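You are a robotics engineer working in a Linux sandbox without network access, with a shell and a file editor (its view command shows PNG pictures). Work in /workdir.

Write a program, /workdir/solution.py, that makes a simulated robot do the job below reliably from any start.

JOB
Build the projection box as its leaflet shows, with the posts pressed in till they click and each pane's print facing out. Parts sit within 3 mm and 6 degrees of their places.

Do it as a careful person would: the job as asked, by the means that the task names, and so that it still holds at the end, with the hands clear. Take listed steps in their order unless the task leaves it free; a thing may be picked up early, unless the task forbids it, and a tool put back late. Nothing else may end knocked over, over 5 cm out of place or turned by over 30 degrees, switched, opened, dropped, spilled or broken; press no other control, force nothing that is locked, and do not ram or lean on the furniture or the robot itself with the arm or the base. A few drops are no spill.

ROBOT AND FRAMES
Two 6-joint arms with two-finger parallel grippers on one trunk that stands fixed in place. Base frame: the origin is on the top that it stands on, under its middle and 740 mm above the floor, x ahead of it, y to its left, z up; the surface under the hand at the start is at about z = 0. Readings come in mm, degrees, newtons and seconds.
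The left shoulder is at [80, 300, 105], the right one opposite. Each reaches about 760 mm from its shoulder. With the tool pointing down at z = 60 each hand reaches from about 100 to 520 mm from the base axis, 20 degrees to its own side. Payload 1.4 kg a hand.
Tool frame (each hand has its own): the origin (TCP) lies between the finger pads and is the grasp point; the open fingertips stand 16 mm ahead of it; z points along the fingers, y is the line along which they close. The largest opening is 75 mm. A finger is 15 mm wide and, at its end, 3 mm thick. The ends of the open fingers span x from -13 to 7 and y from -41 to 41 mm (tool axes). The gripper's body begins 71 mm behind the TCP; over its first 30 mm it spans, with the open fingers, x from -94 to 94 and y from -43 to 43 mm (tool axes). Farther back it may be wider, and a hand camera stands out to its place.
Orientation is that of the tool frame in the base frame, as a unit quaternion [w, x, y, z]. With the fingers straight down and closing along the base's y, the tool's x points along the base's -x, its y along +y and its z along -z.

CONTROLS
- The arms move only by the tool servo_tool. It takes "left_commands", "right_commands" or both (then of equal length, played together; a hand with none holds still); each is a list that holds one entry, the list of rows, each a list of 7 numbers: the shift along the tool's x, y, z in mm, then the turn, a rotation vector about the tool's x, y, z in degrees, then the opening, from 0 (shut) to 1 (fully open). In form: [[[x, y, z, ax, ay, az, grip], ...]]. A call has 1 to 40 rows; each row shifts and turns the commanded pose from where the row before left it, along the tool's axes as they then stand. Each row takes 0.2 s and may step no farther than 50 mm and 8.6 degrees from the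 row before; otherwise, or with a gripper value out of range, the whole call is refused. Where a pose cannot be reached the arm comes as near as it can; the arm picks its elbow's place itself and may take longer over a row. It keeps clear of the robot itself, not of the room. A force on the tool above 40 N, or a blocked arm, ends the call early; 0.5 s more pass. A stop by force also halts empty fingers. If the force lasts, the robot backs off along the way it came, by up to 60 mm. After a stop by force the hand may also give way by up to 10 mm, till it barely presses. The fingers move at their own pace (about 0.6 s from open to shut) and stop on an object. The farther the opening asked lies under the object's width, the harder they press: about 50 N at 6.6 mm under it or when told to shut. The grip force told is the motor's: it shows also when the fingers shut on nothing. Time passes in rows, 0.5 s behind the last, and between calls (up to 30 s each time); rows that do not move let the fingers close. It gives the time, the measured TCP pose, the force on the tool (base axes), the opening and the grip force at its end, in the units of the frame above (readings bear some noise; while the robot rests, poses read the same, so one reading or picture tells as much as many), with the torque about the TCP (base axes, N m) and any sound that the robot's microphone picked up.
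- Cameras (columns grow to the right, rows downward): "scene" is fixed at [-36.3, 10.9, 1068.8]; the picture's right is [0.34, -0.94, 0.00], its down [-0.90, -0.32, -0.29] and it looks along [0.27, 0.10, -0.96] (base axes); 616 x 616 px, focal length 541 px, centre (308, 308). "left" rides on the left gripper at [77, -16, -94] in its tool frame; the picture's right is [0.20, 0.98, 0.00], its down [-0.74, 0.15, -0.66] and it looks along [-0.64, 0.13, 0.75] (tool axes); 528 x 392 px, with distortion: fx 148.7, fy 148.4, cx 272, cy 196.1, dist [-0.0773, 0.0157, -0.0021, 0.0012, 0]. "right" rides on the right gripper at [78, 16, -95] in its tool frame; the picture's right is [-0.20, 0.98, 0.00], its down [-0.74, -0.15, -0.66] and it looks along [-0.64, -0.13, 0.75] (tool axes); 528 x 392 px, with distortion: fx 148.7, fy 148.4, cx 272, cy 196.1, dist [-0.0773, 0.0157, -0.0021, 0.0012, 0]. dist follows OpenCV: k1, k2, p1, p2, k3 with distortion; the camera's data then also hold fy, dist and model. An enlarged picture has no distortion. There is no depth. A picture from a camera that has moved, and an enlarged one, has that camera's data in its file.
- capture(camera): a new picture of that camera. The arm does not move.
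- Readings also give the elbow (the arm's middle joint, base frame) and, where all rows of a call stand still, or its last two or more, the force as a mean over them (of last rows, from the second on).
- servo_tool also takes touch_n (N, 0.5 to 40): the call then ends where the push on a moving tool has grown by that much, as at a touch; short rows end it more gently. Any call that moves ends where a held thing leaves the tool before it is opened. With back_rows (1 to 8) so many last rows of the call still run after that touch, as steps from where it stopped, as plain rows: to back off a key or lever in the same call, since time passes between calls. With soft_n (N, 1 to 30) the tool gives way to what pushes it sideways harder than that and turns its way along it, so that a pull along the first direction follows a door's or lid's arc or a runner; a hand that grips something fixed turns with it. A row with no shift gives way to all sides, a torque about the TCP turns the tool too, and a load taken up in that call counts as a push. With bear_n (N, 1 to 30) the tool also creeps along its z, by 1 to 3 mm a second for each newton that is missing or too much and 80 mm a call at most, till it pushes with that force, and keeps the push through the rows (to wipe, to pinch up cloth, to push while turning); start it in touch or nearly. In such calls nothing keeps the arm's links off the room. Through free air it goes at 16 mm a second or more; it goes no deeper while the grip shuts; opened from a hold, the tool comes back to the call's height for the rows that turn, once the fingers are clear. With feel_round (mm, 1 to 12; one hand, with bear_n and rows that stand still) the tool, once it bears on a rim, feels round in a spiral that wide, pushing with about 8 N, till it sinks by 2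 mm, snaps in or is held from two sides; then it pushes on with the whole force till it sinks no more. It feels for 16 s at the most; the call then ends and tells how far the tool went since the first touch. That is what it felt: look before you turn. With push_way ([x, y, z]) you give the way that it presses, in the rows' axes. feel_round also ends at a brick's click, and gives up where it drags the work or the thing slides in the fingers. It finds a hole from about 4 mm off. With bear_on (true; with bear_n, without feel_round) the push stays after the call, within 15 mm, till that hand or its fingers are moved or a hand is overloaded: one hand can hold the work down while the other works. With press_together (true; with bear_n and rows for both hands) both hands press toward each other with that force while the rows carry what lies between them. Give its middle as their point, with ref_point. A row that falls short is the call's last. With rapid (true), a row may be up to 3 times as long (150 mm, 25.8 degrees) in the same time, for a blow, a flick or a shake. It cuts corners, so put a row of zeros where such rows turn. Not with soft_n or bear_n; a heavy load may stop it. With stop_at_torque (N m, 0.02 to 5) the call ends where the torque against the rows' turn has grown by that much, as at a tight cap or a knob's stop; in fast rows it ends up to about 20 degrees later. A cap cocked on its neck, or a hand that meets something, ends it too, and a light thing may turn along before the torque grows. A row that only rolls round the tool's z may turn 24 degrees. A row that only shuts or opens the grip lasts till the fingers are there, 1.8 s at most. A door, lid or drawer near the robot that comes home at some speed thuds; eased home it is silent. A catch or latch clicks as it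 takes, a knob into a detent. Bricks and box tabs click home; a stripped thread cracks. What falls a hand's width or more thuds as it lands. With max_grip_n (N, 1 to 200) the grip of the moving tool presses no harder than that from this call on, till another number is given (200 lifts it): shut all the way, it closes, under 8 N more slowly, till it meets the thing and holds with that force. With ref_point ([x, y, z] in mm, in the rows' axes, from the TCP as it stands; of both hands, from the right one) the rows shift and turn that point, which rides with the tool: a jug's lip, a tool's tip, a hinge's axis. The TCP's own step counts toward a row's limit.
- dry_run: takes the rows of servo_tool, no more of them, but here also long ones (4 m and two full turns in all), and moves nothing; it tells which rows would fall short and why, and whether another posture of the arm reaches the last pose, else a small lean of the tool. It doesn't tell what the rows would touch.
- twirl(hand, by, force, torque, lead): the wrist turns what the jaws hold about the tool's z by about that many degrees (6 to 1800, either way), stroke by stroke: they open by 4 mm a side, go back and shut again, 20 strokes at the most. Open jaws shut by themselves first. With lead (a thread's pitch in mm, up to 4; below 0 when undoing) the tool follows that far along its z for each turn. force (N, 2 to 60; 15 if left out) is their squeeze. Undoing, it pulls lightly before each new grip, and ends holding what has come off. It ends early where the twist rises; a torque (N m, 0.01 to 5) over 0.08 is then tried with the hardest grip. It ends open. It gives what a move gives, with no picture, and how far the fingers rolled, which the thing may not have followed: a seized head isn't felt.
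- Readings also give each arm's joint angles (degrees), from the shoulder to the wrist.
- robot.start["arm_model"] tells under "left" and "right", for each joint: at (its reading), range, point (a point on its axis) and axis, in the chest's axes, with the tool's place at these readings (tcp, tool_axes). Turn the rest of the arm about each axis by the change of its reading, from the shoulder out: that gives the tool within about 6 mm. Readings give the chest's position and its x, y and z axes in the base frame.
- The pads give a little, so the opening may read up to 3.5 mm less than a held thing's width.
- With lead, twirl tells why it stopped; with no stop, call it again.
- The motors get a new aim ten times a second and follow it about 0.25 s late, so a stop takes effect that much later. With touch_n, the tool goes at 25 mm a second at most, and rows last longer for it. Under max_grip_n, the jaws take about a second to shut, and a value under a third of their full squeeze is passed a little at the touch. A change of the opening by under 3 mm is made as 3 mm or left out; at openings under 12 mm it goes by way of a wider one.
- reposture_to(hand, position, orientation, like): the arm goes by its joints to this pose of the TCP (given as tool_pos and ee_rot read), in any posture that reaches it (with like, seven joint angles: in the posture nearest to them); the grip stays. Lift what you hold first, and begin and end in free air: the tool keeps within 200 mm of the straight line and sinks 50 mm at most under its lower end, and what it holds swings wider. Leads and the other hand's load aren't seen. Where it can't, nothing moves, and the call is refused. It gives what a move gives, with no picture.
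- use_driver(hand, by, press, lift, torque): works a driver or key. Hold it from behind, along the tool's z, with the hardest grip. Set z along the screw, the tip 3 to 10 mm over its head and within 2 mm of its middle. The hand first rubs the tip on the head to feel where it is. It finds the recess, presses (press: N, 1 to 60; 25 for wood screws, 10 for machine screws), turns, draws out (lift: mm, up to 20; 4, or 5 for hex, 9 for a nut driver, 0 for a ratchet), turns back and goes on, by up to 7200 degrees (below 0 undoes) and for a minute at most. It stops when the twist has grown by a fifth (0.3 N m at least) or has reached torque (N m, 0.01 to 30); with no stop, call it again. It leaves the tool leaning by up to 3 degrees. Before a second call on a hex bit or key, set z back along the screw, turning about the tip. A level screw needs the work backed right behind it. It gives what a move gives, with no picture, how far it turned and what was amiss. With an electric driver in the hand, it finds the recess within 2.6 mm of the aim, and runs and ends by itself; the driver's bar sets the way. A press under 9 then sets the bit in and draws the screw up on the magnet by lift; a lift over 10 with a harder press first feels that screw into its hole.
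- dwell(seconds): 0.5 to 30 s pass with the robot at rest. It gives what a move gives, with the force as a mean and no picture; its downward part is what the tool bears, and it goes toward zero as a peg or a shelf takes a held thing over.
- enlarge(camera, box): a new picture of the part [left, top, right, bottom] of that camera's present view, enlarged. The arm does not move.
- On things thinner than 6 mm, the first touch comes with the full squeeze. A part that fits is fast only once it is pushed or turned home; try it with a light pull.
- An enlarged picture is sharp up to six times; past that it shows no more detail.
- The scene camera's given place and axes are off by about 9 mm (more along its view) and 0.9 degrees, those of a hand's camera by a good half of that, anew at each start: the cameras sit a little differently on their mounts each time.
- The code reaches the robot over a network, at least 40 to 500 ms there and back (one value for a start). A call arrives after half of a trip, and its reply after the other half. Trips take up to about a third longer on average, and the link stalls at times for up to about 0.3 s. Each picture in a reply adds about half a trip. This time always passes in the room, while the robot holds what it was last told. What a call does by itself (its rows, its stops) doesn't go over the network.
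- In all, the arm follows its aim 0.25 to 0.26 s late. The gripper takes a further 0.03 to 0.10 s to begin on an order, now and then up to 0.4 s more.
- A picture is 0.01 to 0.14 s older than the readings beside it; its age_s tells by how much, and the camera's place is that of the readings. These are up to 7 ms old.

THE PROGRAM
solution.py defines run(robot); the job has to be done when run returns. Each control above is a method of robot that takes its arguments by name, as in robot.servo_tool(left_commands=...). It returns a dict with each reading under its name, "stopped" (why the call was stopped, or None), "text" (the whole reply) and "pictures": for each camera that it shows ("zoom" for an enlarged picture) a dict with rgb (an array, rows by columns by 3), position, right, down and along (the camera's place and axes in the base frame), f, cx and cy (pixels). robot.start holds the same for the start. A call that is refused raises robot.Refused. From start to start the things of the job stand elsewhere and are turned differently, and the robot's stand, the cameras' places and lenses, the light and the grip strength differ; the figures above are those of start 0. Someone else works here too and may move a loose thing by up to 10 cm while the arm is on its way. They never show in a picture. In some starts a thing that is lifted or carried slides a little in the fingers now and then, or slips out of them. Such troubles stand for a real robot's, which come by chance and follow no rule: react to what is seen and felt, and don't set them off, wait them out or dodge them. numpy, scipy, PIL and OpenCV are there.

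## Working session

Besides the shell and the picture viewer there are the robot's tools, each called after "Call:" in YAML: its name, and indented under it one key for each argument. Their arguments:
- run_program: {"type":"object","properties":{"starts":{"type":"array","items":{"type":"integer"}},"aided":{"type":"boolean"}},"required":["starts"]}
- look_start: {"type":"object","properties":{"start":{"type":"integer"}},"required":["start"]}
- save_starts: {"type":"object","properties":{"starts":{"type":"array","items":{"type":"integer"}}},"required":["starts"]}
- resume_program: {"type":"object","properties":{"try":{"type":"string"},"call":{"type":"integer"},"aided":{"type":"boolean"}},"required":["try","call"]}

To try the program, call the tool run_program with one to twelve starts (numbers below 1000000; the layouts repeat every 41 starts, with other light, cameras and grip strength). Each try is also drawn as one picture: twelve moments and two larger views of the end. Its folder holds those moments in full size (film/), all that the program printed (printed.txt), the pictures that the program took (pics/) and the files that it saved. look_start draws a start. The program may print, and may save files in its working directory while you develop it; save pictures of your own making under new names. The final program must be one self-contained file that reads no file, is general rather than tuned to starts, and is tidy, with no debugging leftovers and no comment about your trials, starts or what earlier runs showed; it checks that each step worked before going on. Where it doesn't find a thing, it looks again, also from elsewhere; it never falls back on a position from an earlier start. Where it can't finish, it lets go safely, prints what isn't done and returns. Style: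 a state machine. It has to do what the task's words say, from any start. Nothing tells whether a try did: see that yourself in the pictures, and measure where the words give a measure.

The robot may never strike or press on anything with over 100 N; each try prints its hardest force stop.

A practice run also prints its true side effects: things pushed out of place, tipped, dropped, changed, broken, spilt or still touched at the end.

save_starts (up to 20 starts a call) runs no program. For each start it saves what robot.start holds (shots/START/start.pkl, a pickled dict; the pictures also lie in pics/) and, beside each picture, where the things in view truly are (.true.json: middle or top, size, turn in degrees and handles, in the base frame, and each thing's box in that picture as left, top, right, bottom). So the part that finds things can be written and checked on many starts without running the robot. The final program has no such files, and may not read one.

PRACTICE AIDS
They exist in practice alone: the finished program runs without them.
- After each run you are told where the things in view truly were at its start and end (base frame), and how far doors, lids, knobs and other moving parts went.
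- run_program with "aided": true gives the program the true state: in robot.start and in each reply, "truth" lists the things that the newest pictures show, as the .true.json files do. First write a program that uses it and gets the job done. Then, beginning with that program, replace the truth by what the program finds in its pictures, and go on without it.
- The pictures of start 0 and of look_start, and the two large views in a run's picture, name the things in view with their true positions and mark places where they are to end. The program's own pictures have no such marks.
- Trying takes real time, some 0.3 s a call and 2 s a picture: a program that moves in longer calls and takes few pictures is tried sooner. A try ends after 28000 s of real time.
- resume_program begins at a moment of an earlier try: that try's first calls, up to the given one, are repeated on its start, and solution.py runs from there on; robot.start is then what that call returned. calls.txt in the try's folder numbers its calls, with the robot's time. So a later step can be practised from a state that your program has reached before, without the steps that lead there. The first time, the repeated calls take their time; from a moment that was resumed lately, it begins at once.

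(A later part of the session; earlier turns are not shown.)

```bash
cd /workdir && cat src/d_arm.py src/f_shapes.py
```

```text
# ----------------------------------------------------------------------------- driving an arm

FRICTION_LAG = np.array([0.37, 0.85, 0.92, 0.90, 0.70, 0.60])
BREAKAWAY = np.array([0.35, 1.1, 1.05, 0.7, 0.6, 0.55])
STIFFNESS = np.array([80, 80, 80, 10, 10, 10]) * DEG
OPENING, SHUT = 75.0, 1.0


class Trouble(Exception):
    """A step did not go as it should."""


def camera_pose(data):
    u, _, v = np.linalg.svd(np.array([data["right"], data["down"], data["along"]], float).T)
    return pose(data["position"], u @ v)


def read_pose(reply, name):
    w, x, y, z = reply[name + "_ee_rot"]
    return pose(reply[name + "_tool_pos"], Rotation.from_quat([x, y, z, w]).as_matrix())


def sinking(side, q, point):
    """How far a point of the tool's frame sinks (mm) per degree of each joint."""
    heights = forward(side, q[..., None, :] + np.r_[np.zeros((1, 6)), 0.01 * np.eye(6)])[..., 2, :]
    heights = (heights[..., :3] * point[..., None, :]).sum(-1) + heights[..., 3]
    return (heights[..., :1] - heights[..., 1:]) / 0.01


def pressing(side, q, point, force):
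    """The aim at which the soft joints, held at q, push straight down at that point with that force."""
    rates = sinking(side, q, point)
    return q + rates * force / 1000 / DEG / STIFFNESS + np.tanh(rates) * FRICTION_LAG


class Eye:
    """A camera: the fixed one, or as part of an arm that of its hand."""

    def __init__(self, robot, name):
        self.robot, self.name, self.lens = robot, name, robot.start["pictures"][name]
        self.mounted = camera_pose(self.lens)

    @property
    def camera(self):
        return self.mounted

    def doubt(self):
        return spread(6, 0.5)

    def shoot(self, points=np.zeros((0, 3)), margin=6):
        """A picture of the whole view, or one enlarged round these points of the camera's frame."""
        lens, points = self.lens, points[points[:, 2] > 0.35 * norm(points)]
        if not len(points):
            return Picture(self.robot.capture(camera=self.name)["pictures"][self.name])
        size = np.array(lens["rgb"].shape[1::-1])
        K = np.array([[lens["f"], 0, lens["cx"]], [0, lens.get("fy", lens["f"]), lens["cy"]], [0, 0, 1]], float)
        uv = cv2.projectPoints(points, np.zeros(3), np.zeros(3), K, np.array(lens.get("dist", np.zeros(5)), float))[0][:, 0]
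        lo, hi = np.clip(uv.min(0) - margin, 0, size), np.clip(uv.max(0) + margin, 0, size)
        half = size * np.clip(((hi - lo) / size).max(), 1 / 6, 1) / 2
        middle = np.clip((lo + hi) / 2, half, size - half)
        box = [int(round(v)) for v in np.r_[middle - half, middle + half]]
        return Picture(self.robot.enlarge(camera=self.name, box=box)["pictures"]["zoom"])


class Arm(Eye):
    """One arm, driven joint by joint. q is what its motors read, aim what they were last told."""

    def __init__(self, robot, name, calibration):
        super().__init__(robot, name)
        self.side, self.calibration = SIDES[name], calibration
        self.opening, self.push, self.breakaway = OPENING, np.zeros(6), np.tile(BREAKAWAY, (2, 1))
        self.load = self.hold = self.grasp = None
        self.clicked = False
        self.read(robot.start)
        self.aim = self.q.copy()

    def read(self, reply):
        """Takes the readings; the tool's pose refines the joint angles, which are rounded."""
        self.reply = reply
        q = np.array(reply[self.name + "_joint angles"], float)[[0, 1, 3, 4, 5, 6]]
        weight = np.repeat([20.0, 25.0], 3)
        A = np.r_[jacobian(self.side, q) * weight[:, None], np.eye(6) * 30]
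        b = np.r_[twist(inv(forward(self.side, q)) @ read_pose(reply, self.name)) * weight, np.zeros(6)]
        self.q = q + np.linalg.lstsq(A, b, rcond=None)[0]
        self.width = reply[self.name + "_width"]
        self.clicked |= any(sound in reply["text"] for sound in ("snap", "click"))
        self.force = np.array(reply.get(self.name + "_mean force", reply[self.name + "_ft_force"]), float)

    @property
    def tool(self):
        return self.calibration.tool(self.side, self.q, self.push)

    @property
    def mount(self):
        return self.calibration.mount(self.side)

    @property
    def camera(self):
        return self.tool @ self.mount

    def doubt(self):
        return self.calibration.doubt(self.side, self.q)

    def readings(self, T, push=0.0):
        return self.calibration.readings(self.side, T, push)

    def rows(self, aims):
        rows, here = [], forward(self.side, self.aim)
        for goal in forward(self.side, np.array(aims)):
            d = offset(here, goal)
            for there in between(here, goal, int(max(norm(d[:3]) / 48, norm(d[3:]) / 8.3)) + 1):
                rows.append([float(v) for v in twist(inv(here) @ there)] + [float(self.opening / OPENING)])
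                here = there
        return rows

    def drive(self, aims, **options):
        """Sends the motors through these aims, 0.2 s each."""
        if not np.isfinite(aims).all():
            raise Trouble("a pose is out of reach")
        aims = np.clip(aims, LIMITS[:, 0] + 0.3, LIMITS[:, 1] - 0.3)
        rows = self.rows(aims)
        for k in range(0, len(rows), 40):
            self.read(self.robot.servo_tool(**{self.name + "_commands": [rows[k:k + 40]]}, **options))
            reason = self.reply["stopped"] or (self.name + " hand out of reach" in self.reply["text"] and "a pose was not reached")
            if reason:
                self.aim = self.q.copy()
                self.anchor()
                raise Trouble(reason)
        self.aim = aims[-1]
        self.push = np.where(abs(self.aim - self.q) > 0.2, np.sign(self.aim - self.q), self.push)
        if self.load and self.width < SHUT:
            raise Trouble("the " + self.load.name + " has left the fingers")

    def anchor(self):
        """Makes the present pose the commanded one, which drifts in long moves and is unknown after a stop."""
        q, T = self.q, forward(self.side, self.q)
        x, y, z, w = Rotation.from_matrix(T[:3, :3]).as_quat().tolist()
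        try:
            self.read(self.robot.reposture_to(hand=self.name, position=T[:3, 3].tolist(), orientation=[w, x, y, z],
                                              like=self.reply[self.name + "_joint angles"]))
            self.aim = q
        except self.robot.Refused:
            pass

    def follow(self, path, relax=True, **options):
        """Leads each joint along a path by its friction's lag. Relaxed at the end, the arm does not creep."""
        aims, last = [], self.q
        lead = np.clip(self.aim - self.q, -1.6 * FRICTION_LAG, 1.6 * FRICTION_LAG)
        for q in path:
            way = np.sign(q - last) * (abs(q - last) > 0.15)
            lead = np.where((way != 0) & (way * lead < 0.5 * FRICTION_LAG), way * FRICTION_LAG, lead)
            last = np.where(way != 0, q, last)
            aims.append(q + lead)
        self.drive(aims + aims[-1:] + [path[-1] + 0.1 * lead] * (2 * relax), **options)
        if relax:
            self.push = np.sign(lead)

    def relax(self):
        self.drive([self.q + np.clip(self.aim - self.q, -0.25, 0.25)] * 2)

    def swing(self, corners, speed=1.0):
        """Goes by straight lines of the joints through these postures, slowing down at each."""
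        path, last = [], self.q
        for q in np.reshape(corners, (-1, 6)):
            tools = forward(self.side, np.linspace(last, q, 5))[:, :3, 3]
            rows = max(abs(q - last).max() / 6, norm(np.diff(tools, axis=0)).sum() / 35) / speed
            t = np.linspace(0, 1, int(1.25 * rows) + 4)[1:]
            path.extend(last + (q - last) * (0.4 * t + 0.3 * (1 - np.cos(np.pi * t)))[:, None])
            last = q
        self.follow(path)
        self.anchor()

    def glide(self, T, pace=6.0, relax=True, **options):
        """Moves the true tool straight to T, so many mm a row."""
        here = self.tool
        d = offset(here, T)
        path = self.readings(between(here, T, int(max(norm(d[:3]) / pace, norm(d[3:]) / (0.4 * pace))) + 1))
        self.follow(path, relax, **options)

    def settle(self, T, tolerance=1.5):
        """Takes out what friction has left of the way to T."""
        for _ in range(3):
            if norm(offset(self.tool, T)[:3]) < tolerance:
                break
            error, lag = self.readings(T, self.push) - self.q, self.aim - self.q
            lead = np.where(np.sign(error) * lag > 0.6 * FRICTION_LAG, np.clip(lag, -2, 2), np.sign(error) * 0.7 * FRICTION_LAG)
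            self.drive([self.q + np.where(abs(error) > 0.1, lead + 0.8 * error, np.clip(lag, -0.3, 0.3))] * 2)

    def nudge(self, change):
        """Moves some joints by fractions of a degree with a pulse, while friction holds the others."""
        way, size, q = np.sign(change), abs(change), self.q
        brief = (size < 0.5) & (BREAKAWAY < 1)
        gain, entry = np.where(brief, 0.4, 0.85), ((way > 0).astype(int), np.arange(6))
        pulse, rest = q + way * (self.breakaway[entry] + size / gain), q + change
        self.drive([pulse] + [np.where(brief, rest, pulse)] * 2 + [rest])
        self.breakaway[entry] += np.clip(0.5 * (size - way * (self.q - q)) / gain, -0.3, 0.3) * (way != 0)
        self.push = np.where(way * (self.q - q) > 0.2, way, self.push)

    def lean(self, angle):
        """Turns the shoulder alone, which moves the tool on a known arc."""
        way = abs(angle) + max(FRICTION_LAG[1], self.breakaway[int(angle > 0), 1] - 0.25)
        self.drive(self.q + np.eye(6)[1] * np.sign(angle) * np.r_[np.linspace(1.2, way, 4), way][:, None])

    def press(self, point, force):
        """Pushes straight down at a point of the tool's frame."""
        aim = pressing(self.side, self.q, point, force)
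        self.drive(np.r_[np.linspace(self.aim, aim, 4)[1:], [aim, aim]])

    def fingers(self, opening):
        self.opening = opening
        self.drive([self.q + np.clip(self.aim - self.q, -0.25, 0.25)] * 4)


# ----------------------------------------------------------------------------- the kit's parts

BASE_TOP, POST_HEIGHT, POST_PLACE = 18.0, 100.0, 65.0
APPROACH, RELEASE = 26.0, 14.0
LIFT, RISE, STAND_OFF = 45.0, 22.0, 10.0
CORNERS = list(itertools.product((-1, 1), repeat=2))
IN_RACK = spread(5, 5, 1.5, 2, 2, 5)


class Shape:
    """A kind of part: its edges, its solids, its coloured spots, the turns that leave it the same, and the ways to rest and to hold it."""

    def __init__(self, model, solid, marks, turns=1, face=(0, 0, 0)):
        self.model, self.solid, self.face = model, solid, np.array(face, float)
        self.marks = [(kind, np.array(points, float).reshape(-1, 3)) for kind, points in marks]
        self.rests, self.unrest = [], spread(4.5, 4.5, 4.5, 4, 4, 6)
        self.socket, self.tumble, self.reversal, self.lettering = Boxes(), 0.04, None, None
        self.turns, self.round = pose(R=about(2, np.arange(turns) * 360 / turns)), turns >= 12
        self.corners = solid.corners()
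        self.middle = (self.corners.min(0) + self.corners.max(0)) / 2
        skin = solid.skin(18)
        self.spheres = np.column_stack([skin, np.full(len(skin), 1.0)])
        self.grasps = np.zeros((0, 4, 4))
        self.widths, self.costs, self.ways, self.rises, self.bearings = np.zeros((5, 0))

    def rest(self, tip=(0, 0, 0), yaws=range(0, 360, 15), height=4.0):
        """Adds the poses of the part when tipped by that turn, with its lowest point at that height."""
        T = pose(R=rot(tip))
        self.rests.append(pose(R=about(2, yaws)) @ raised(T, height - apply(T, self.corners)[:, 2].min()))

    def rest_like(self, T):
        return max((rests[0] for rests in self.rests), key=lambda R: R[2, 2] * T[2, 2] + norm(R[2, :2]) * norm(T[2, :2])
                   if len(self.turns) > 1 else R[2, :3] @ T[2, :3])

    def grounded(self, T, eye):
        """The pose T slid along the line of sight till the part is as high as it rests."""
        middle = apply(T, self.middle)
        return moved(T, (middle - eye) * (apply(self.rest_like(T), self.middle)[2] - middle[2]) / (middle[2] - eye[2]))

    def levelled(self, T):
        """The pose of a lying round part, spun so that one of its grasps closes level."""
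        lies = self.round and abs(T[2, 2]) < 0.7
        return T @ pose(R=about(2, lies * np.arctan2(-T[2, 1], -T[2, 0]) / DEG))

    def may_be_reversed(self, T):
        """Whether the part could also rest end for end in much the same outline."""
        return self.reversal is not None and abs(self.rest_like(T @ self.reversal)[2, 2] + T[2, 2]) < 0.5

    def racked(self, T):
        return len(self.socket.frames) > 0 and tilt_of(T) < 10

    def rack(self, T, C):
        """What hides the part at T from a camera at C while it stands in its rack, in the camera's frame."""
        return self.socket.at(inv(C) @ T) if self.racked(T) else Boxes()

    def leeway(self, T):
        """The covariance of a pose that is known only roughly, but for how the part rests."""
        return carry(IN_RACK if self.racked(T) else self.unrest, pose(self.middle))

    def clearance(self, G, width):
        hand = np.r_[hand_spheres(1, width), hand_spheres(-1, width)[-3:]]
        return (self.solid.distance(apply(G, hand[:, :3])) - hand[:, 3]).min(-1)

    def exit(self, poses, ways, width):
        """How far an open hand has to go through these poses to be well clear of the part; NaN if it would brush it."""
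        away = np.minimum(*(self.clearance(poses, w) for w in (0, width + RELEASE))) > 12
        last = away.argmax() if away.any() else len(ways) - 1
        return ways[last] if self.clearance(poses[:last + 1], width + RELEASE).min() > 1 else np.nan

    def add_grasps(self, grasps, *figures):
        """Each grasp has a width, a cost, the way along the fingers by which the hand comes to it,
        the rise by which it leaves a mounted part, and the force with which the fingertips bear down as they shut."""
        self.grasps = np.r_[self.grasps, grasps]
        table = [self.widths, self.costs, self.ways, self.rises, self.bearings]
        self.widths, self.costs, self.ways, self.rises, self.bearings = np.c_[table, np.tile(figures, (len(grasps), 1)).T]

    def pinch(self, points, across, along, pitches, width, cost, turns=(0,), leeway=10, depth=3):
        """Adds grasps that close across an axis at these points, with the fingers pitched about it."""
        backs, ways = np.arange(0, leeway + 1, 2.0), np.arange(5, 81, 5.0)
        for point, pitch, flip in itertools.product(points, pitches, (1, -1)):
            y = flip * np.array(across, float)
            z = rot(np.multiply(across, pitch)) @ along
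            R = np.column_stack([np.cross(y, z), y, z])
            options = pose(point - R @ (-3, 0, depth) - backs[:, None] * z, R)
            clear = self.clearance(options, width + 4) > 1.5
            G = options[clear.argmax()]
            way, rise = self.exit(G @ backed(ways), ways, width), self.exit(moved(G, ways[:, None] * EZ), ways, width)
            if clear.any() and way > 0:
                self.add_grasps(pose(R=about(2, turns)) @ G, width, cost + 0.05 * backs[clear.argmax()], max(way, 30),
                                rise if cost < 1 else np.nan, 0.0)

    def scrape(self, points, across, along, width, cost):
        """Adds grasps at a low ledge, toward which the fingertips slide over the face that these points lie in."""
        for point, y in itertools.product(points, (across, -across)):
            R = np.column_stack([np.cross(y, along), y, along])
            self.add_grasps([pose(point - R @ (-3, 0, 16), R)], width, cost, 30, np.nan, 4.0)


def backed(way):
    return pose(-np.asarray(way, float)[..., None] * EZ)


def base_model():
    model = Model()
    model.rectangle((-99.9, 99.9), (-99.9, 99.9), BASE_TOP - 0.1, BRIGHT, EZ, 5)
    for x, y in np.array(CORNERS) * POST_PLACE:
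        model.rectangle((x - 6.35, x + 6.35), (y - 6.35, y + 6.35), BASE_TOP, DARK, EZ)
    model.rectangle((80, 94), (-35, 35), BASE_TOP + 0.6, GREEN, EZ)
    model.rectangle((-35, 35), (-94, -80), BASE_TOP + 0.6, BLUE, EZ)
    for y in (-12, 12):
        model.cylinder(20, y, (19, 29), 3.6, DARK)
        model.circle((20, y, 29), 3.6, DARK, EZ, 1, -1)
    return model


def spots(xs, ys, zs):
    return list(itertools.product(xs, ys, zs))


def leaflet_shape():
    def on_sheet(across, down):
        return 155 * (1 - down / 295), 210 - across, 266 - 251 * down / 295

    model = Model()
    model.outline([on_sheet(*corner) for corner in ((0, 0), (420, 0), (420, 295), (0, 295))], BRIGHT)
    solid = Boxes([pose((86, 0, 130), about(1, 31.7))], [(20, 215, 152)]) + Boxes.spanning((60, -215, 0), (185, 215, 100))
    shape = Shape(model, solid, [(ORANGE, on_sheet(*spot)) for spot in ((197, 43), (296, 42), (160, 93), (261, 93), (361, 233))])
    shape.rests, shape.unrest = [pose(R=about(2, np.arange(-45, 46, 3.0)))], spread(7, 7, 7, 0.8, 1.2, 2.5)
    return shape


def base_shape():
    along = (0, -30, -15, 15, 30)
    shape = Shape(base_model(), Boxes.spanning((-100, -100, 0), (100, 100, BASE_TOP), (16, -16, BASE_TOP), (24, 16, 30)),
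                  [(BLUE, spots(along, (-83, -91), [BASE_TOP])), (GREEN, spots((83, 91), along, [BASE_TOP])),
                   (BRIGHT, spots((-45, -88, 45), (-45, 45, 88), [BASE_TOP]))])
    shape.rest(yaws=range(0, 360, 5), height=0.0)
    shape.unrest = spread(6, 6, 6, 1, 1, 4)
    return shape


def block_shape():
    model = Model()
    profile = np.array([(-36, 0, 0), (36, 0, 0), (36, 0, 54), (4, 0, 54), (4, 0, 22), (-36, 0, 22)], float)
    faces = [-EZ, EX, EZ, -EX, EZ, -EX]
    for k, (a, b) in enumerate(zip(profile, np.roll(profile, -1, 0))):
        for s in (-1, 1):
            model.edge(a + 24 * s * EY, b + 24 * s * EY, (faces[k], s * EY), ORANGE)
        model.edge(a - 24 * EY, a + 24 * EY, (faces[k - 1], faces[k]), ORANGE if k != 4 else -1)
    model.circle((-16, 0, 22), 6.25, DARK, EZ)
    model.opaque = Boxes.spanning((-36, -24, 0), (36, 24, 22), (4, -24, 0), (36, 24, 54))
    shape = Shape(model, model.opaque, [(ORANGE, [(12, 0, 18)] + spots((-30, 30), (-18, 18), (5, 17)) + spots((10, 30), (-18, 18), [48]))])
    for tip in ((0, 0, 0), (90, 0, 0), (-90, 0, 0), (180, 0, 0), (0, 90, 0), (0, -90, 0), (0, -141, 0)):
        shape.rest(tip, range(0, 360, 20))
    shape.unrest = spread(5, 7)
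    shape.pinch([(20, 0, 39)], EY, -EZ, range(-165, 181, 15), 48, 0.0)
    shape.pinch([(20, 0, 41)], EX, -EZ, range(-105, 106, 15), 32, 0.2)
    shape.pinch([(20, 0, 13), (-20, 0, 11)], EY, -EZ, range(-150, 181, 30), 48, 1.0)
    shape.pinch([(20, 0, 27)], EZ, -EX, range(-120, 121, 30), 54, 1.0)
    return shape


def boss_shape():
    model = Model()
    model.cylinder(0, 0, (0, 21), 14, ORANGE)
    model.circle((0, 0, 21.5), 13.5, ORANGE, EZ, 1, CREASE)
    model.circle((0, 0, 0), 14, ORANGE, -EZ, 1, CREASE)
    model.cylinder(0, 0, (-16.8, 0), 6, ORANGE)
    model.circle((0, 0, -16.8), 6, ORANGE, -EZ, 1, CREASE)
    model.circle((0, 0, -18), 4.8, ORANGE, -EZ, 1, CREASE)
    solid = Boxes([flat(0, 0, 11, a) for a in (0, 60, 120)] + [flat(0, 0, -9, 0)], [(12.2, 7, 11)] * 3 + [(4.5, 4.5, 9)])
    shape, turns = Shape(model, solid, [(ORANGE, [(0, 0, 11), (0, 0, -10)] + spots((-7, 7), (-7, 7), (4, 18)))], 12), np.arange(0, 180, 30)
    shape.rest(yaws=[0])
    shape.rest((180, 0, 0), [0])
    shape.rest((0, 90, 0), range(0, 360, 20))
    shape.reversal = pose((0, 0, 21.5), about(0, 180))
    shape.pinch([(0, 0, 19)], EY, -EZ, range(-60, 61, 15), 28, 0.0, turns)
    shape.pinch([(0, 0, 11)], EY, -EZ, [s * a for a in (75, 90, 105) for s in (-1, 1)], 28, 0.2, turns, depth=7.5)
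    shape.pinch([(0, 0, 5)], EY, -EZ, range(120, 241, 15), 28, 0.2, turns)
    shape.pinch([(0, 0, -13)], EY, EZ, range(-60, 61, 30), 12, 0.6, turns)
    shape.pinch([(0, 0, 18)], EY, -EZ, (-90, 90), 28, 1.5, np.arange(0, 180, 15), depth=10)
    shape.pinch([(0, 0, 2)], EZ, EX, range(0, 360, 30), 40, 1.5, depth=7.5)
    return shape


def post_shape():
    model = Model()
    for x, y in CORNERS:
        lo, hi = np.sort([[1.9 * x, 1.9 * y, 0], [10 * x, 10 * y, POST_HEIGHT - 1.4]], 0)
        model.box(lo, hi, DARK, skip=lambda a, b: min(abs(a[0]), abs(a[1])) < 5 and a[2] != b[2], opaque=False)
    for R, side in itertools.product(about(2, (0, 90, 180, 270)), (-1, 1)):
        model.line(R @ (10, 1.9 * side, 1), R @ (10, 1.9 * side, POST_HEIGHT - 3), R @ (0, -side, 0), CREASE, R @ EX)
    model.opaque += Boxes.spanning((-10, -10, 0), (10, 10, POST_HEIGHT - 1.4))
    model.box((-6, -6, -10.8), (6, 6, 0), DARK, skip=lambda a, b: a[2] == b[2] == 0)
    model.cylinder(0, 0, (POST_HEIGHT, 110.5), 3, CREASE)
    model.circle((0, 0, 112), 1.5, CREASE, EZ)
    model.circle((0, 0, 110.5), 3, CREASE, EZ)
    shape = Shape(model, Boxes.spanning((-10, -10, 0), (10, 10, POST_HEIGHT), (-3, -3, -12), (3, 3, 112)),
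                  [(DARK, [(0, 0, 50)] + spots((-5, 5), (-5, 5), (8, 35, 65, 92)))], 4)
    shape.rest(yaws=range(0, 90, 18), height=8.0)
    shape.rest((0, 90, 0), range(0, 360, 12))
    shape.socket, shape.tumble = Boxes.spanning((-13, -13, -13), (13, 13, -0.3)), 0.15
    shape.reversal = pose((0, 0, POST_HEIGHT - 1.4), about(0, 180))
    shape.pinch([(0, 0, 85)], EY, -EZ, range(-130, 131, 10), 20, 0.0, (0, 90))
    shape.pinch([(0, 0, 50), (0, 0, 15)], EY, EX, [a + b for a in range(-45, 46, 15) for b in (0, 180)], 20, 0.8, (0, 90))
    return shape


def pane_shape(solid_kind, sheet_kind, *strokes):
    """A pane with its print, given as runs of (x, z) points, on the face toward -y."""
    model = Model()
    sheet = (-59.5, -1.5, 0), (59.5, 1.5, 97.3)
    model.box(*sheet, sheet_kind, -1, opaque=False)
    model.box((-44, -3.5, 80), (44, 3.5, 98), solid_kind, -1)
    model.tinted = Boxes.spanning(*sheet)
    for stroke in strokes:
        for (x0, z0), (x1, z1) in zip(stroke, stroke[1:]):
            model.line((x0, -1.8, z0 - 0.3), (x1, -1.8, z1 - 0.3), EX if x0 == x1 else EZ, STROKE, -EY)
    shape = Shape(model, model.tinted + model.opaque, [(solid_kind, spots((0, -35, -18, 18, 35), [0], (96, 85)))], face=EY)
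    shape.socket, shape.tumble = Boxes.spanning((-65, -7, 0), (-40, 7, 20), (40, -7, 0), (65, 7, 20)), 0.22
    shape.rest(yaws=range(-174, 0, 12), height=8.0)
    shape.lettering = np.array([spots(np.arange(-18, 19), [-3.5], [z]) for z in (86, 88, 90, 92)], float)
    for side in (-1, 1):
        shape.rest((90 * side, 0, 0), height=2.0)
        shape.scrape(spots((-25, 0, 25), [1.5 * side], [89]), EZ, -side * EY, 18, 1.5)
    shape.pinch([(0, 0, 90)], EY, -EZ, range(-80, 81, 5), 7, 0.0)
    shape.pinch([(-28, 0, 90), (28, 0, 90)], EY, -EZ, range(-100, 101, 10), 7, 0.3)
    shape.pinch([(x, 0, z) for x in (-47, 47) for z in (15, 60)], EY, -EZ, range(-150, 181, 30), 3, 1.0, leeway=0)
    return shape


def front_shape():
    return pane_shape(BLUE, PALE_BLUE, [(-36, 2), (-36, 22), (4, 22), (4, 54), (36, 54), (36, 2)], [(-30, 22), (-30, 44), (-2, 44), (-2, 22)])


def side_shape():
    return pane_shape(GREEN, PALE_GREEN, [(-24, 2), (-24, 54), (24, 54), (24, 2)])


def top_shape():
    model = Model()
    model.rectangle((-79, 79), (-79, 79), 1.5, PALE_YELLOW, trim=4)
    for x, y in np.array(CORNERS) * POST_PLACE:
        model.circle((x, y, 1.5), 3.35, PALE_YELLOW, wall=-1)
    model.box((-28, 40, 3), (28, 50, 21.5), YELLOW)
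    model.rectangle((-36, 36), (-24, 24), 3, STROKE, EZ)
    model.line((4, -24, 3), (4, 24, 3), EX, STROKE, EZ)
    model.circle((-16, 0, 3), 14, STROKE, EZ)
    model.tinted = Boxes.spanning((-79, -79, 0), (79, 79, 3))
    shape = Shape(model, model.tinted + model.opaque,
                  [(YELLOW, spots((0, -22, -11, 11, 22), [45], (18, 10))), (PALE_YELLOW, spots((0, -70, 70), (0, -70, 70), [2]))], face=EZ)
    shape.rest(yaws=range(0, 360, 10), height=10.0)
    shape.unrest = spread(4, 4, 7, 4, 4, 5)
    shape.pinch([(0, 45, 17)], EY, -EZ, range(-70, 71, 10), 10, 0.0)
    shape.pinch([(0, 45, 17)], EX, -EZ, range(-70, 71, 10), 56, 0.4)
    edges = [(65, 0), (-65, 0), (0, -65), (40, 65), (-40, 65), (65, -40), (-65, -40)]
    shape.pinch([(x, y, 1.5) for x, y in edges], EZ, EX, range(0, 360, 30), 3, 1.0, leeway=0)
    return shape
```

```bash
cd /workdir && cat src/g_cell.py src/h_plan.py
```

```text
# ----------------------------------------------------------------------------- what stands where

PARK = {1: np.array([-25.0, -35, 95, 60, 90, 0]), -1: np.array([-3.0, -35, 95, 60, 90, 0])}
NOOKS = np.array([(out, 0, up, 0, 0, 0) for up in (0, -50) for out in (0, -25, -50)], float)
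IN_HAND, SLID = spread(3, 0.8, 3, 0.8, 3, 0.8), spread(10, 1, 10, 1, 14, 1)
EFFORTS = (25, 700), (17, 1200), (11, 2000)
VIEW, FRAME = unit(np.array([0, -0.55, 1])), (1.9, 1.4)


class Lost(Trouble):
    """A thing is not where it was thought to be."""

    def __init__(self, thing):
        super().__init__("the " + thing.name + " is not where it was")
        self.thing = thing


class Thing:
    """A part. Loose, it lies at T with covariance cov, or is missing; mounted, it has a seat in the base's frame."""

    def __init__(self, name, shape):
        self.name, self.shape = name, shape
        self.T = self.cov = self.seat = self.first_seen = self.last_seen = None
        self.handled = False
        self.lift, self.grudges = LIFT, {side: np.zeros(len(shape.grasps)) for side in SIDES.values()}

    def shun(self, arm, k):
        """Makes a grasp that gave trouble, and those like it, dearer."""
        apart = twist(inv(self.shape.grasps[k]) @ self.shape.grasps)
        self.grudges[arm.side] += 2.5 * np.exp(-(norm(apart[:, :3]) / 25) ** 2 - (norm(apart[:, 3:]) / 25) ** 2)


class Seat:
    """A place on the base: the part's pose there, how deep it sinks in, the points that go in first, and the push it needs."""

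    def __init__(self, name, T, depth, entries, forces=(6, 12), clicks=False):
        self.name, self.T, self.depth, self.entries = name, T, depth, np.array(entries, float)
        self.forces, self.clicks, self.thing = forces, clicks, None


class Cell:
    """The arms and the things round them."""

    def __init__(self, robot):
        self.robot, start = robot, robot.start
        self.calibration = Calibration({side: inv(read_pose(start, name)) @ camera_pose(start["pictures"][name])
                                        for name, side in SIDES.items()})
        self.arms = [Arm(robot, name, self.calibration) for name in SIDES]
        self.scene = Eye(robot, "scene")
        # How far a degree's error in the fixed camera's mounting shifts things over the worktop.
        sight = self.scene.camera[:3, 3] - (330, 150, 0)
        self.slack = DEG * sight @ sight / max(sight[2], 1)
        self.base, self.leaflet, post = Thing("base", base_shape()), Thing("leaflet", leaflet_shape()), post_shape()
        self.things = [self.leaflet, self.base, Thing("block", block_shape()), Thing("boss", boss_shape()), Thing("top", top_shape()),
                       Thing("blue pane", front_shape()), Thing("green pane", side_shape()),
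                       *(Thing("post", post) for _ in CORNERS)]
        self.base.seat = np.eye(4)
        self.stand = Boxes.spanning((-60, -55, 0), (55, 55, 800))
        for y in (-300, 300):
            self.stand += Boxes.spanning((10, y - 110, 0), (110, y + 110, 22), (10, y - 50, 0), (110, y + 50, 70))

    def other(self, arm):
        return self.arms[arm is self.arms[0]]

    def place_of(self, thing):
        for arm in self.arms:
            if arm.load is thing:
                return arm.tool @ arm.hold
        if thing.seat is None:
            return thing.T
        return None if self.base.T is None else self.calibration.base() @ thing.seat

    def trusts(self, eye, thing):
        """A fixed camera that is far off or low places things badly; for the base a rough place will do."""
        return eye is not self.scene or self.slack < (70 if thing is self.base else 35)

    def missing(self):
        return [thing for thing in self.things if self.place_of(thing) is None and (thing.seat is None or thing is self.base)]

    def lose(self, thing):
        if self.place_of(thing) is not None:
            thing.last_seen = self.place_of(thing)
        thing.T = None
        for arm in self.arms:
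            arm.load = None if arm.load is thing else arm.load

    def standing(self, skip):
        held = [arm.load for arm in self.arms]
        places = [(thing, self.place_of(thing)) for thing in self.things if thing not in held and thing not in skip]
        return [(thing, T) for thing, T in places if T is not None]

    def twins(self, things):
        """The places of the other loose parts of the same kinds."""
        names = {thing.name for thing in things}
        return np.reshape([T[:3, 3] for twin, T in self.standing(things) if twin.seat is None and twin.name in names], (-1, 3))

    def fence(self):
        """The arms keep to the area that the kit was laid out in, and above all that has not been found."""
        ys = [thing.first_seen[1, 3] for thing in self.things if thing.first_seen is not None] + [-220, 430]
        rear = 460 if self.leaflet.T is None else self.leaflet.T[0, 3]
        boxes = Boxes.spanning((rear + 180, -1200, 0), (1200, 1200, 900), (-500, -1200, 0), (1200, min(ys) - 180, 900),
                               (-500, max(ys) + 220, 0), (1200, 1200, 900))
        for thing in self.missing():
            height = 135 if thing is self.base and len(self.calibration.places) else apply(thing.shape.rests[0][0], thing.shape.corners)[:, 2].max()
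            boxes += Boxes.spanning((rear if thing is self.leaflet else 130, -1200, -500), (1200, 1200, height + 8))
        return boxes

    def boxes(self, skip=()):
        return sum((thing.shape.solid.at(T) for thing, T in self.standing(skip)), self.stand + self.fence())

    def carried(self, arm):
        return np.zeros((0, 4)) if arm.load is None else placed(arm.load.shape.spheres, arm.hold)

    def spheres(self, arm, q=None, width=None, loaded=True):
        """An arm's spheres in a posture; its links are counted thicker, so that the other arm keeps off them."""
        q = arm.q if q is None else q
        hand = np.r_[hand_spheres(arm.side, arm.width if width is None else width), self.carried(arm)[:None if loaded else 0]]
        return np.concatenate([link_spheres(arm.side, q) + THICKER, placed(hand, self.calibration.tool(arm.side, q))], -2)

    def space(self, arm, width=None, alone=False):
        other = np.zeros((0, 4)) if alone else self.spheres(self.other(arm))
        return Space(arm.side, self.calibration, self.boxes(), other, max(arm.width, width or 0), self.carried(arm), 18.0)

    def parts_of(self, thing):
        return [part for part in self.things if part.seat is not None] if thing is self.base else [thing]

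    def model_of(self, thing):
        """A thing's edges; those of the base come with all that is mounted on it."""
        if thing is not self.base:
            return thing.shape.model
        model = Model()
        for part in self.parts_of(thing):
            model.join(part.shape.model, part.seat)
        return model

    def body(self, eye, scale=0.8):
        """The robot as boxes, without the camera that looks."""
        return sum((cubes(self.spheres(arm, loaded=False)[:-2 if arm is eye else None], scale) for arm in self.arms), self.stand)

    def screens(self, eye, skip):
        """All that can hide something from a camera, in that camera's frame."""
        shown = [thing for thing in self.things if thing not in skip and self.place_of(thing) is not None]
        return sum((thing.shape.model.screen(self.place_of(thing)) for thing in shown), self.body(eye)).at(inv(eye.camera))

    # ------------------------------------------------------------------------- moving about

    def go(self, arm, q, opening=None, efforts=((25, 500),)):
        """Takes an arm to a posture, clear of everything; tells whether there was a way."""
        space = self.space(arm, opening)
        for margin, tries in efforts if space.clearance(q) > 0 else ():
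            path = Router(space, arm.q, q, margin).route(tries)
            if path is not None:
                arm.opening = arm.opening if opening is None else opening
                arm.swing(path, (0.8 if arm.load else 1.0) * min(margin / 22, 1))
                return True
        return False

    def travel(self, arm, q, opening=None, other_stays=False):
        """Takes an arm to a posture; the other arm makes room if it has to and may."""
        if room(q) < 0.5:
            raise Trouble("a pose is out of reach")
        other, goal = self.other(arm), self.spheres(arm, q)
        if (other_stays or gap_between(goal, self.spheres(other)) > 25) and self.go(arm, q, opening):
            return
        if not other_stays:
            self.park(other, goal)
        if not self.go(arm, q, opening, EFFORTS):
            raise Trouble("no free way for the " + arm.name + " arm")

    def nook(self, arm, avoid=None):
        """The first of an arm's parking postures that keeps well clear of some spheres, or else the best one."""
        if avoid is None:
            return PARK[arm.side]
        q = PARK[arm.side] + NOOKS
        gaps = np.minimum(gap_between(self.spheres(arm, q), avoid), 2.5 * self.space(arm, alone=True).clearance(q))
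        return q[np.minimum(gaps, 70).argmax()]

    def park(self, arm, avoid=None):
        """Takes an arm out of the way; if the other one bars its way, that goes first."""
        other, goal = self.other(arm), self.nook(arm, avoid)
        if abs(arm.q - goal).max() > 4 and not self.go(arm, goal, None, EFFORTS[:2]):
            self.go(other, self.nook(other, self.spheres(arm, goal)), None, EFFORTS)
            self.go(arm, goal, None, EFFORTS)

    def postures(self, arm, middle, distance, count=30000):
        """Random postures from which the camera looks down on a point from about that distance, and the camera's poses."""
        slope = np.arcsin(RANDOM.uniform(0.15, 1, count)) / DEG
        toward = about(2, RANDOM.uniform(0, 360, count)) @ about(1, 90 + slope)
        R = toward @ about(2, RANDOM.uniform(0, 360, count)) @ rot(RANDOM.normal(size=(count, 3)) * 8) @ rot(np.cross(VIEW, EZ) / DEG)
        eyes = middle - toward[..., 2] * distance * np.exp(RANDOM.normal(size=(count, 1)) * 0.25)
        q = inverse(arm.side, pose(eyes, R) @ inv(arm.mount)) - self.calibration.values[arm.side][:6]
        q = q[(room(q) > 6) & (q[:, 0] > -100) & (q[:, 0] < 125)]
        return q, self.calibration.tool(arm.side, q) @ arm.mount

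    def viewpoint(self, arm, points, distance, dislike=lambda rays: 0.0, skip=(), avoid=np.zeros((0, 4)), near=None):
        """A free posture from which the camera has these points in plain view; where room is short, one that is farther off."""
        middle, space = points.mean(0), self.space(arm)
        space.other = np.r_[space.other, avoid]
        for farther, margin in ((1.0, 26), (1.3, 22), (1.6, 16)):
            q, C = self.postures(arm, middle, distance * farther)
            seen = apply(inv(C), middle[None])[:, 0]
            costs = dislike(unit(middle - C[:, :3, 3])) + abs(np.log(norm(seen) / distance)) * 2.5
            costs += np.maximum(np.arccos(unit(seen) @ VIEW) / DEG - 14, 0) / 12
            costs += norm((q - arm.q) * Router.WEIGHTS) / 1200 if near is None else norm((q - near) * Router.WEIGHTS) / 350
            order = np.zeros(0, int)
            for some in np.array_split(np.argsort(costs), len(q) // 400 + 1):
                if len(order) < 250 and len(some):
                    costs[some] += tightness(space.clearance(q[some]), margin, 14)
                    order = np.r_[order, some[np.isfinite(costs[some])]]
            if len(order) > 8:
                break
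        if not len(order):
            raise Trouble("no place to look from")
        order = order[np.argsort(costs[order])[:60]]
        screens = sum((thing.shape.model.screen(T) for thing, T in self.standing(skip)),
                      self.stand + cubes(self.spheres(self.other(arm), loaded=False)))
        hand = np.r_[hand_spheres(arm.side, arm.width)[:-2], self.carried(arm) + (0, 0, 0, 8)]
        for k in order:
            own = cubes(placed(hand, C[k] @ inv(arm.mount)))
            seen = apply(inv(C[k]), points)
            hidden = (screens + own).hit(C[k, :3, 3], points, 0.0, 0.97) | (abs(seen[:, :2]) > seen[:, 2:] * FRAME).any(1)
            costs[k] += 4 * hidden.mean() + screens.hit(C[k, :3, 3], points, 1.03, 3.0).mean()
        return q[order[costs[order].argmin()]]

    # ------------------------------------------------------------------------- measuring

    def sight(self, arm, thing, T, cov):
        """Measures a thing that is expected at T with that covariance, and notes its place."""
        shape, X, screens, loose = thing.shape, inv(arm.camera) @ T, self.screens(arm, [thing]), self.other(arm).load is not thing
        two_ways = loose and shape.may_be_reversed(T)
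        corners = np.r_[shape.corners, apply(shape.reversal, shape.corners)] if two_ways else shape.corners
        screens += shape.rack(T, arm.camera) if loose else Boxes()
        picture = arm.shoot(apply(X, corners), 10 + 2 * cov[:3, :3].trace() ** 0.5 * arm.lens["f"] / norm(X[:3, 3]))
        found = fit(shape.model, [picture], [X], cov, screens, tries=2500)
        if two_ways:
            other = fit(shape.model, [picture], [found.X @ shape.reversal], carry(cov, inv(shape.reversal)) / 4, screens)
            found = other if other.evidence > 1.05 * found.evidence else found
        if found.share < 0.5 or found.count < 25:
            raise Lost(thing)
        thing.T, thing.cov = shape.levelled(arm.camera @ found.X) if loose else arm.camera @ found.X, found.error()
        return found

    def read_print(self, arm, thing):
        """Turns a pane's pose round if its lettering is on the other face. Tells whether the place for it was in plain view."""
        X, lettering = inv(arm.camera) @ thing.T, thing.shape.lettering
        front = -unit(inv(X)[:3, 3] - lettering[0, 0])[1]
        points = apply(X, lettering.reshape(-1, 3) * (1, np.sign(front), 1))
        if abs(front) < 0.3 or self.screens(arm, [thing]).hit(np.zeros(3), points, 0.0, 0.98).any():
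            return False
        picture = arm.shoot(points, 8)
        red = picture.read(picture.project(points).reshape(len(lettering), -1, 2), 0.7)[..., 0]
        if (abs(red[:, 3:] - red[:, :-3]).mean() > 0.13) != (front > 0):
            thing.T, thing.cov = thing.T @ flat(0, 0, 0, 180), carry(thing.cov, flat(0, 0, 0, 180))
        return True

    def doubt(self, arm, thing):
        """How unsure a thing's place is, seen from an arm's present posture."""
        shaken = carry(arm.doubt(), inv(self.place_of(thing)) @ arm.camera)
        return thing.cov + shaken + carry(spread(2.5, 1.0), pose(thing.shape.middle))

    def in_hand(self, arm, pictures=None):
        """Measures how the held part sits in the fingers, in which it may have slid; gives the covariance."""
        thing, X = arm.load, inv(arm.mount) @ arm.hold
        cov, screens = carry(IN_HAND, inv(arm.hold)), self.screens(arm, [thing])
        pictures = pictures or [arm.shoot(apply(X, thing.shape.corners), 12)]
        found = fit(thing.shape.model, pictures, [X], cov, screens, tries=2500)
        if found.share < 0.7 and in_view(thing.shape.model, pictures[0], X, screens) > 0.4:
            slid = fit(thing.shape.model, [arm.shoot(apply(X, thing.shape.corners), 30)], [X], carry(SLID, inv(arm.hold)), screens, 8, 5000)
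            found = slid if slid.score > found.score + 0.08 else found
        if found.score < 0.5:
            return cov
        arm.hold = arm.mount @ found.X
        return found.error()

    def base_in(self, arm, pictures, looseness=1.0):
        """The fit of the base, with all that is mounted on it, in an arm's pictures."""
        X = inv(arm.camera) @ self.calibration.base()
        cov = carry(arm.doubt(), inv(X)) + spread(2, 2, 0.3, 0.1, 0.1, 0.8) * looseness ** 2
        found = fit(self.model_of(self.base), pictures, [X], cov, self.screens(arm, self.parts_of(self.base)), tries=2000)
        if found.share < 0.55 or found.count < 100:
            raise Lost(self.base)
        return found

    def pictures_of(self, arm, thing, Z, seat, close):
        """The base and a part at Z in one picture; if close, a second one of where the two meet."""
        X = inv(arm.camera) @ self.calibration.base()
        pictures = [arm.shoot(apply(X, np.r_[self.base.shape.corners, apply(Z, thing.shape.corners)]), 8)]
        if close:
            entries = apply(raised(seat.T, seat.depth), seat.entries)
            pictures.append(arm.shoot(apply(X, (entries[:, None] + 24 * np.r_[np.eye(3), -np.eye(3)]).reshape(-1, 3)), 0))
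        return pictures

    def over_base(self, arm, thing, Z, cov, seat, close=True):
        """Measures a part that is expected at Z in the base's frame."""
        pictures = self.pictures_of(arm, thing, Z, seat, close)
        base = self.base_in(arm, pictures)
        X = base.X @ Z
        found = fit(thing.shape.model, pictures, [X], cov, self.screens(arm, [thing]), tries=2500)
        if found.share < 0.5 or found.count < 25:
            raise Lost(thing)
        return inv(base.X) @ found.X, found.error() + carry(3 * base.cov, inv(Z))


# ----------------------------------------------------------------------------- choosing grasps and hand-overs

HAND_OVER_COST = 2.5


class Plan:
    """The hands and grasps by which a part passes from where it is to its seat; the meetings are its poses at the hand-overs."""

    def __init__(self, thing, cost, holds, meetings, turn, spare):
        self.thing, self.cost, self.holds, self.meetings, self.turn, self.spare = thing, cost, holds, meetings, turn, spare


class Planner:
    """Finds the cheapest chain of grasps for a part; a hand-over is worked out only once it lies on the best chain."""

    def __init__(self, cell, thing, daring=0.0):
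        self.cell, self.thing, self.shape, self.daring = cell, thing, thing.shape, daring
        self.boxes, self.spare = cell.boxes([thing]), APPROACH / (1 + 0.7 * daring)
        self.meetings, self.pools = {}, {}

    def space(self, arm, width, other=np.zeros((0, 4)), floor=0.0, load=np.zeros((0, 4))):
        return Space(arm.side, self.cell.calibration, self.boxes, other, min(width, OPENING), load, floor)

    def rate(self, arm, tools, spare, floor, daring, other=np.zeros((0, 4))):
        """The cost of each grasp for which the tool has to pass through these poses, and the postures."""
        shape = self.shape
        q = arm.readings(np.stack(tools, 1))
        gaps = np.full(len(q), -999.0)
        for width in np.unique(shape.widths):
            some = (room(q).min(1) > 0) & (shape.widths == width)
            if some.any():
                gaps[some] = np.minimum(*(self.space(arm, w, other, floor).clearance(q[some]).min(1) for w in (width, width + spare)))
        costs = tightness(room(q).min(1) + 2 * daring, 5, 4) + tightness(gaps + 2 * daring, 1.5, 4)
        return costs + shape.costs + self.thing.grudges[arm.side], q

    def pick_costs(self, arm):
        shape, T, other = self.shape, self.thing.T, self.cell.other(arm)
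        tools = [raised(T, h) @ shape.grasps for h in (0, self.thing.lift)]
        tools += [T @ shape.grasps @ backed((shape.ways + STAND_OFF) * f) for f in (0.5, 1)]
        lowest = apply(T, shape.corners)[:, 2].min()
        floor = np.clip(lowest - 4, min(lowest, 0), 8)
        parked = self.cell.spheres(other, PARK[other.side], OPENING, False) + (0, 0, 0, 15)
        costs = self.rate(arm, tools, self.spare, floor, self.daring, parked)[0]
        return np.where((shape.bearings > 0) & (tools[0][:, 2, 2] > -0.85), np.inf, costs)

    def seat_costs(self, arm, seat, grasps):
        """The costs of mounting the part by each grasp, and the best of the part's like turns for each.
        More is dared with the grasp that the hand has now, since it never is quite the one that was planned."""
        costs, daring = [], self.daring + (np.arange(len(grasps)) == arm.grasp) * (arm.load is self.thing)
        for turn in self.shape.turns:
            T = self.cell.calibration.base() @ seat.T @ turn
            tools = [raised(T, h) @ grasps for h in (0, seat.depth / 2, seat.depth + RISE)]
            cost, q = self.rate(arm, tools + [moved(tools[0], self.shape.rises[:, None] * EZ)], RELEASE, 0.0, daring)
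            cost += 0.012 * np.arccos(np.clip(-grasps[:, 2, 2], -1, 1)) / DEG
            some = np.isfinite(cost)
            if some.any():
                aims = pressing(arm.side, q[some, 0], inv(grasps[some])[:, :3, 3], seat.forces[-1])
                hand = placed(hand_spheres(arm.side, 20), forward(arm.side, aims))
                gaps = np.minimum(own_gap(link_spheres(arm.side, aims), hand), (self.cell.stand.distance(hand[..., :3]) - hand[..., 3]).min(-1) + 15)
                cramped = tightness(room(aims) + daring[some], 1, 2) + tightness(gaps + 2 * daring[some], 7, 5)
                cost[some] += cramped if seat.clicks else np.minimum(cramped, 4) / 2
            costs.append(cost)
        return np.min(costs, 0), np.argmin(costs, 0)

    def pass_costs(self, giver, grasps):
        """A first guess of the cost of a hand-over from each grasp to each other one."""
        shape, count = self.shape, len(grasps)
        hands = [np.array([placed(hand_spheres(side, w + RELEASE)[::1], G) for G, w in zip(all_grasps, shape.widths)])
                 for side, all_grasps in ((giver.side, grasps), (-giver.side, shape.grasps))]
        facing = grasps[:, :3, 2] @ shape.grasps[:, :3, 2].T
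        gaps = np.zeros((count, count))
        for k, row in enumerate(facing < 0.65):
            if row.any():
                gaps[k, row] = gap_between(hands[1][row], hands[0][k])
        gaps[:, shape.bearings > 0] = 0
        return HAND_OVER_COST + tightness(gaps, 6, 6) + 0.8 * abs(facing + 0.3) + shape.costs + self.thing.grudges[-giver.side]

    def meeting(self, giver, G, k):
        """The cost of passing the part from the giver's grasp G to the other hand's grasp k, and the part's pose for it."""
        taker, shape, calibration = self.cell.other(giver), self.shape, self.cell.calibration
        if giver.side not in self.pools:
            q = RANDOM.uniform((0, -45, 25, -75, 15, -105), (100, 50, 160, 75, 165, 105), (60000, 6))
            near = abs(forward(giver.side, q)[:, :3, 3] - (330, 0, 300)) < (110, 190, 100)
            q = q[near.all(1)][:5000]
            self.pools[giver.side] = q, calibration.tool(giver.side, q)
        q, tools = self.pools[giver.side]
        across = inv(G) @ shape.grasps[k]
        rough = room(inverse(taker.side, tools @ across) - calibration.values[taker.side][:6])
        best = np.argsort(-np.minimum(rough, room(q)))[:12]
        best = best[rough[best] > 5]
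        ways = np.array([0, 0.5, 1])
        coming = taker.readings((tools[best] @ across)[:, None] @ backed(ways * (shape.ways[k] + STAND_OFF)))
        leaving = giver.readings(tools[best][:, None] @ backed(ways * 50))
        costs = tightness(np.minimum(room(coming), room(leaving)).min(1), 4, 5)
        width = min(shape.widths[k] + APPROACH, OPENING)
        for n in np.flatnonzero(np.isfinite(costs)):
            T = tools[best[n]] @ inv(G)
            held = self.cell.spheres(giver, leaving[n, 0], 20, False), self.cell.spheres(taker, coming[n, 0], width, False)
            close = min(self.space(taker, width, held[0]).clearance(coming[n]).min(), self.space(giver, 30, held[1]).clearance(leaving[n]).min())
            wide = min(self.space(taker, width, floor=120).clearance(coming[n]).min(), self.space(giver, 30, floor=120).clearance(leaving[n]).min(),
                       self.boxes.distance(apply(T, shape.corners)).min())
            costs[n] += tightness(close, 5, 6) + tightness(wide, 22, 10)
        if not np.isfinite(costs).any():
            return np.inf, None
        return costs.min(), tools[best[costs.argmin()]] @ inv(G)

    def plan(self, seat, limit=np.inf):
        """The best plan that costs less than the limit, or None."""
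        cell, shape = self.cell, self.shape
        holder = next((arm for arm in cell.arms if arm.load is self.thing), None)
        grasps = [shape.grasps.copy() for _ in cell.arms]
        starts = [np.full(len(shape.grasps), np.inf) if holder else self.pick_costs(arm) for arm in cell.arms]
        if holder:
            grasps[cell.arms.index(holder)][holder.grasp] = inv(holder.hold)
            starts[cell.arms.index(holder)][holder.grasp] = 0.0
        ends, turns = zip(*(self.seat_costs(arm, seat, G) for arm, G in zip(cell.arms, grasps)))
        passes = None
        for _ in range(500):
            cost, holds = self.cheapest(starts, passes, ends)
            if passes is None and min(cost, limit) > np.min(starts) + np.min(ends) + HAND_OVER_COST:
                passes = [self.pass_costs(arm, G) for arm, G in zip(cell.arms, grasps)]
                continue
            if not cost < limit:
                return None
            links = [(a, i, k) for (a, i), (_, k) in zip(holds, holds[1:])]
            fresh = [link for link in links if link not in self.meetings]
            if not fresh:
                a, k = holds[-1]
                return Plan(self.thing, cost, [(cell.arms[a], k) for a, k in holds],
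                            [self.meetings[link][1] for link in links], shape.turns[turns[a][k]], self.spare)
            for a, i, k in fresh:
                self.meetings[a, i, k] = self.meeting(cell.arms[a], grasps[a][i], k)
                passes[a][i, k] += max(self.meetings[a, i, k][0] - 1.5, 0)
        return None

    @staticmethod
    def cheapest(starts, passes, ends):
        """The cheapest chain of (arm, grasp) with at most three hand-overs."""
        best = np.inf, []
        for first in (0, 1):
            arm, costs, trail = first, starts[first], []
            for _ in range(4 if passes else 1):
                k = int((costs + ends[arm]).argmin())
                if costs[k] + ends[arm][k] < best[0]:
                    holds = [(arm, k)]
                    for before in trail[::-1]:
                        holds.insert(0, (1 - holds[0][0], int(before[holds[0][1]])))
                    best = costs[k] + ends[arm][k], holds
                if passes:
                    table = costs[:, None] + passes[arm]
                    trail.append(table.argmin(0))
                    arm, costs = 1 - arm, table.min(0)
        return best
```

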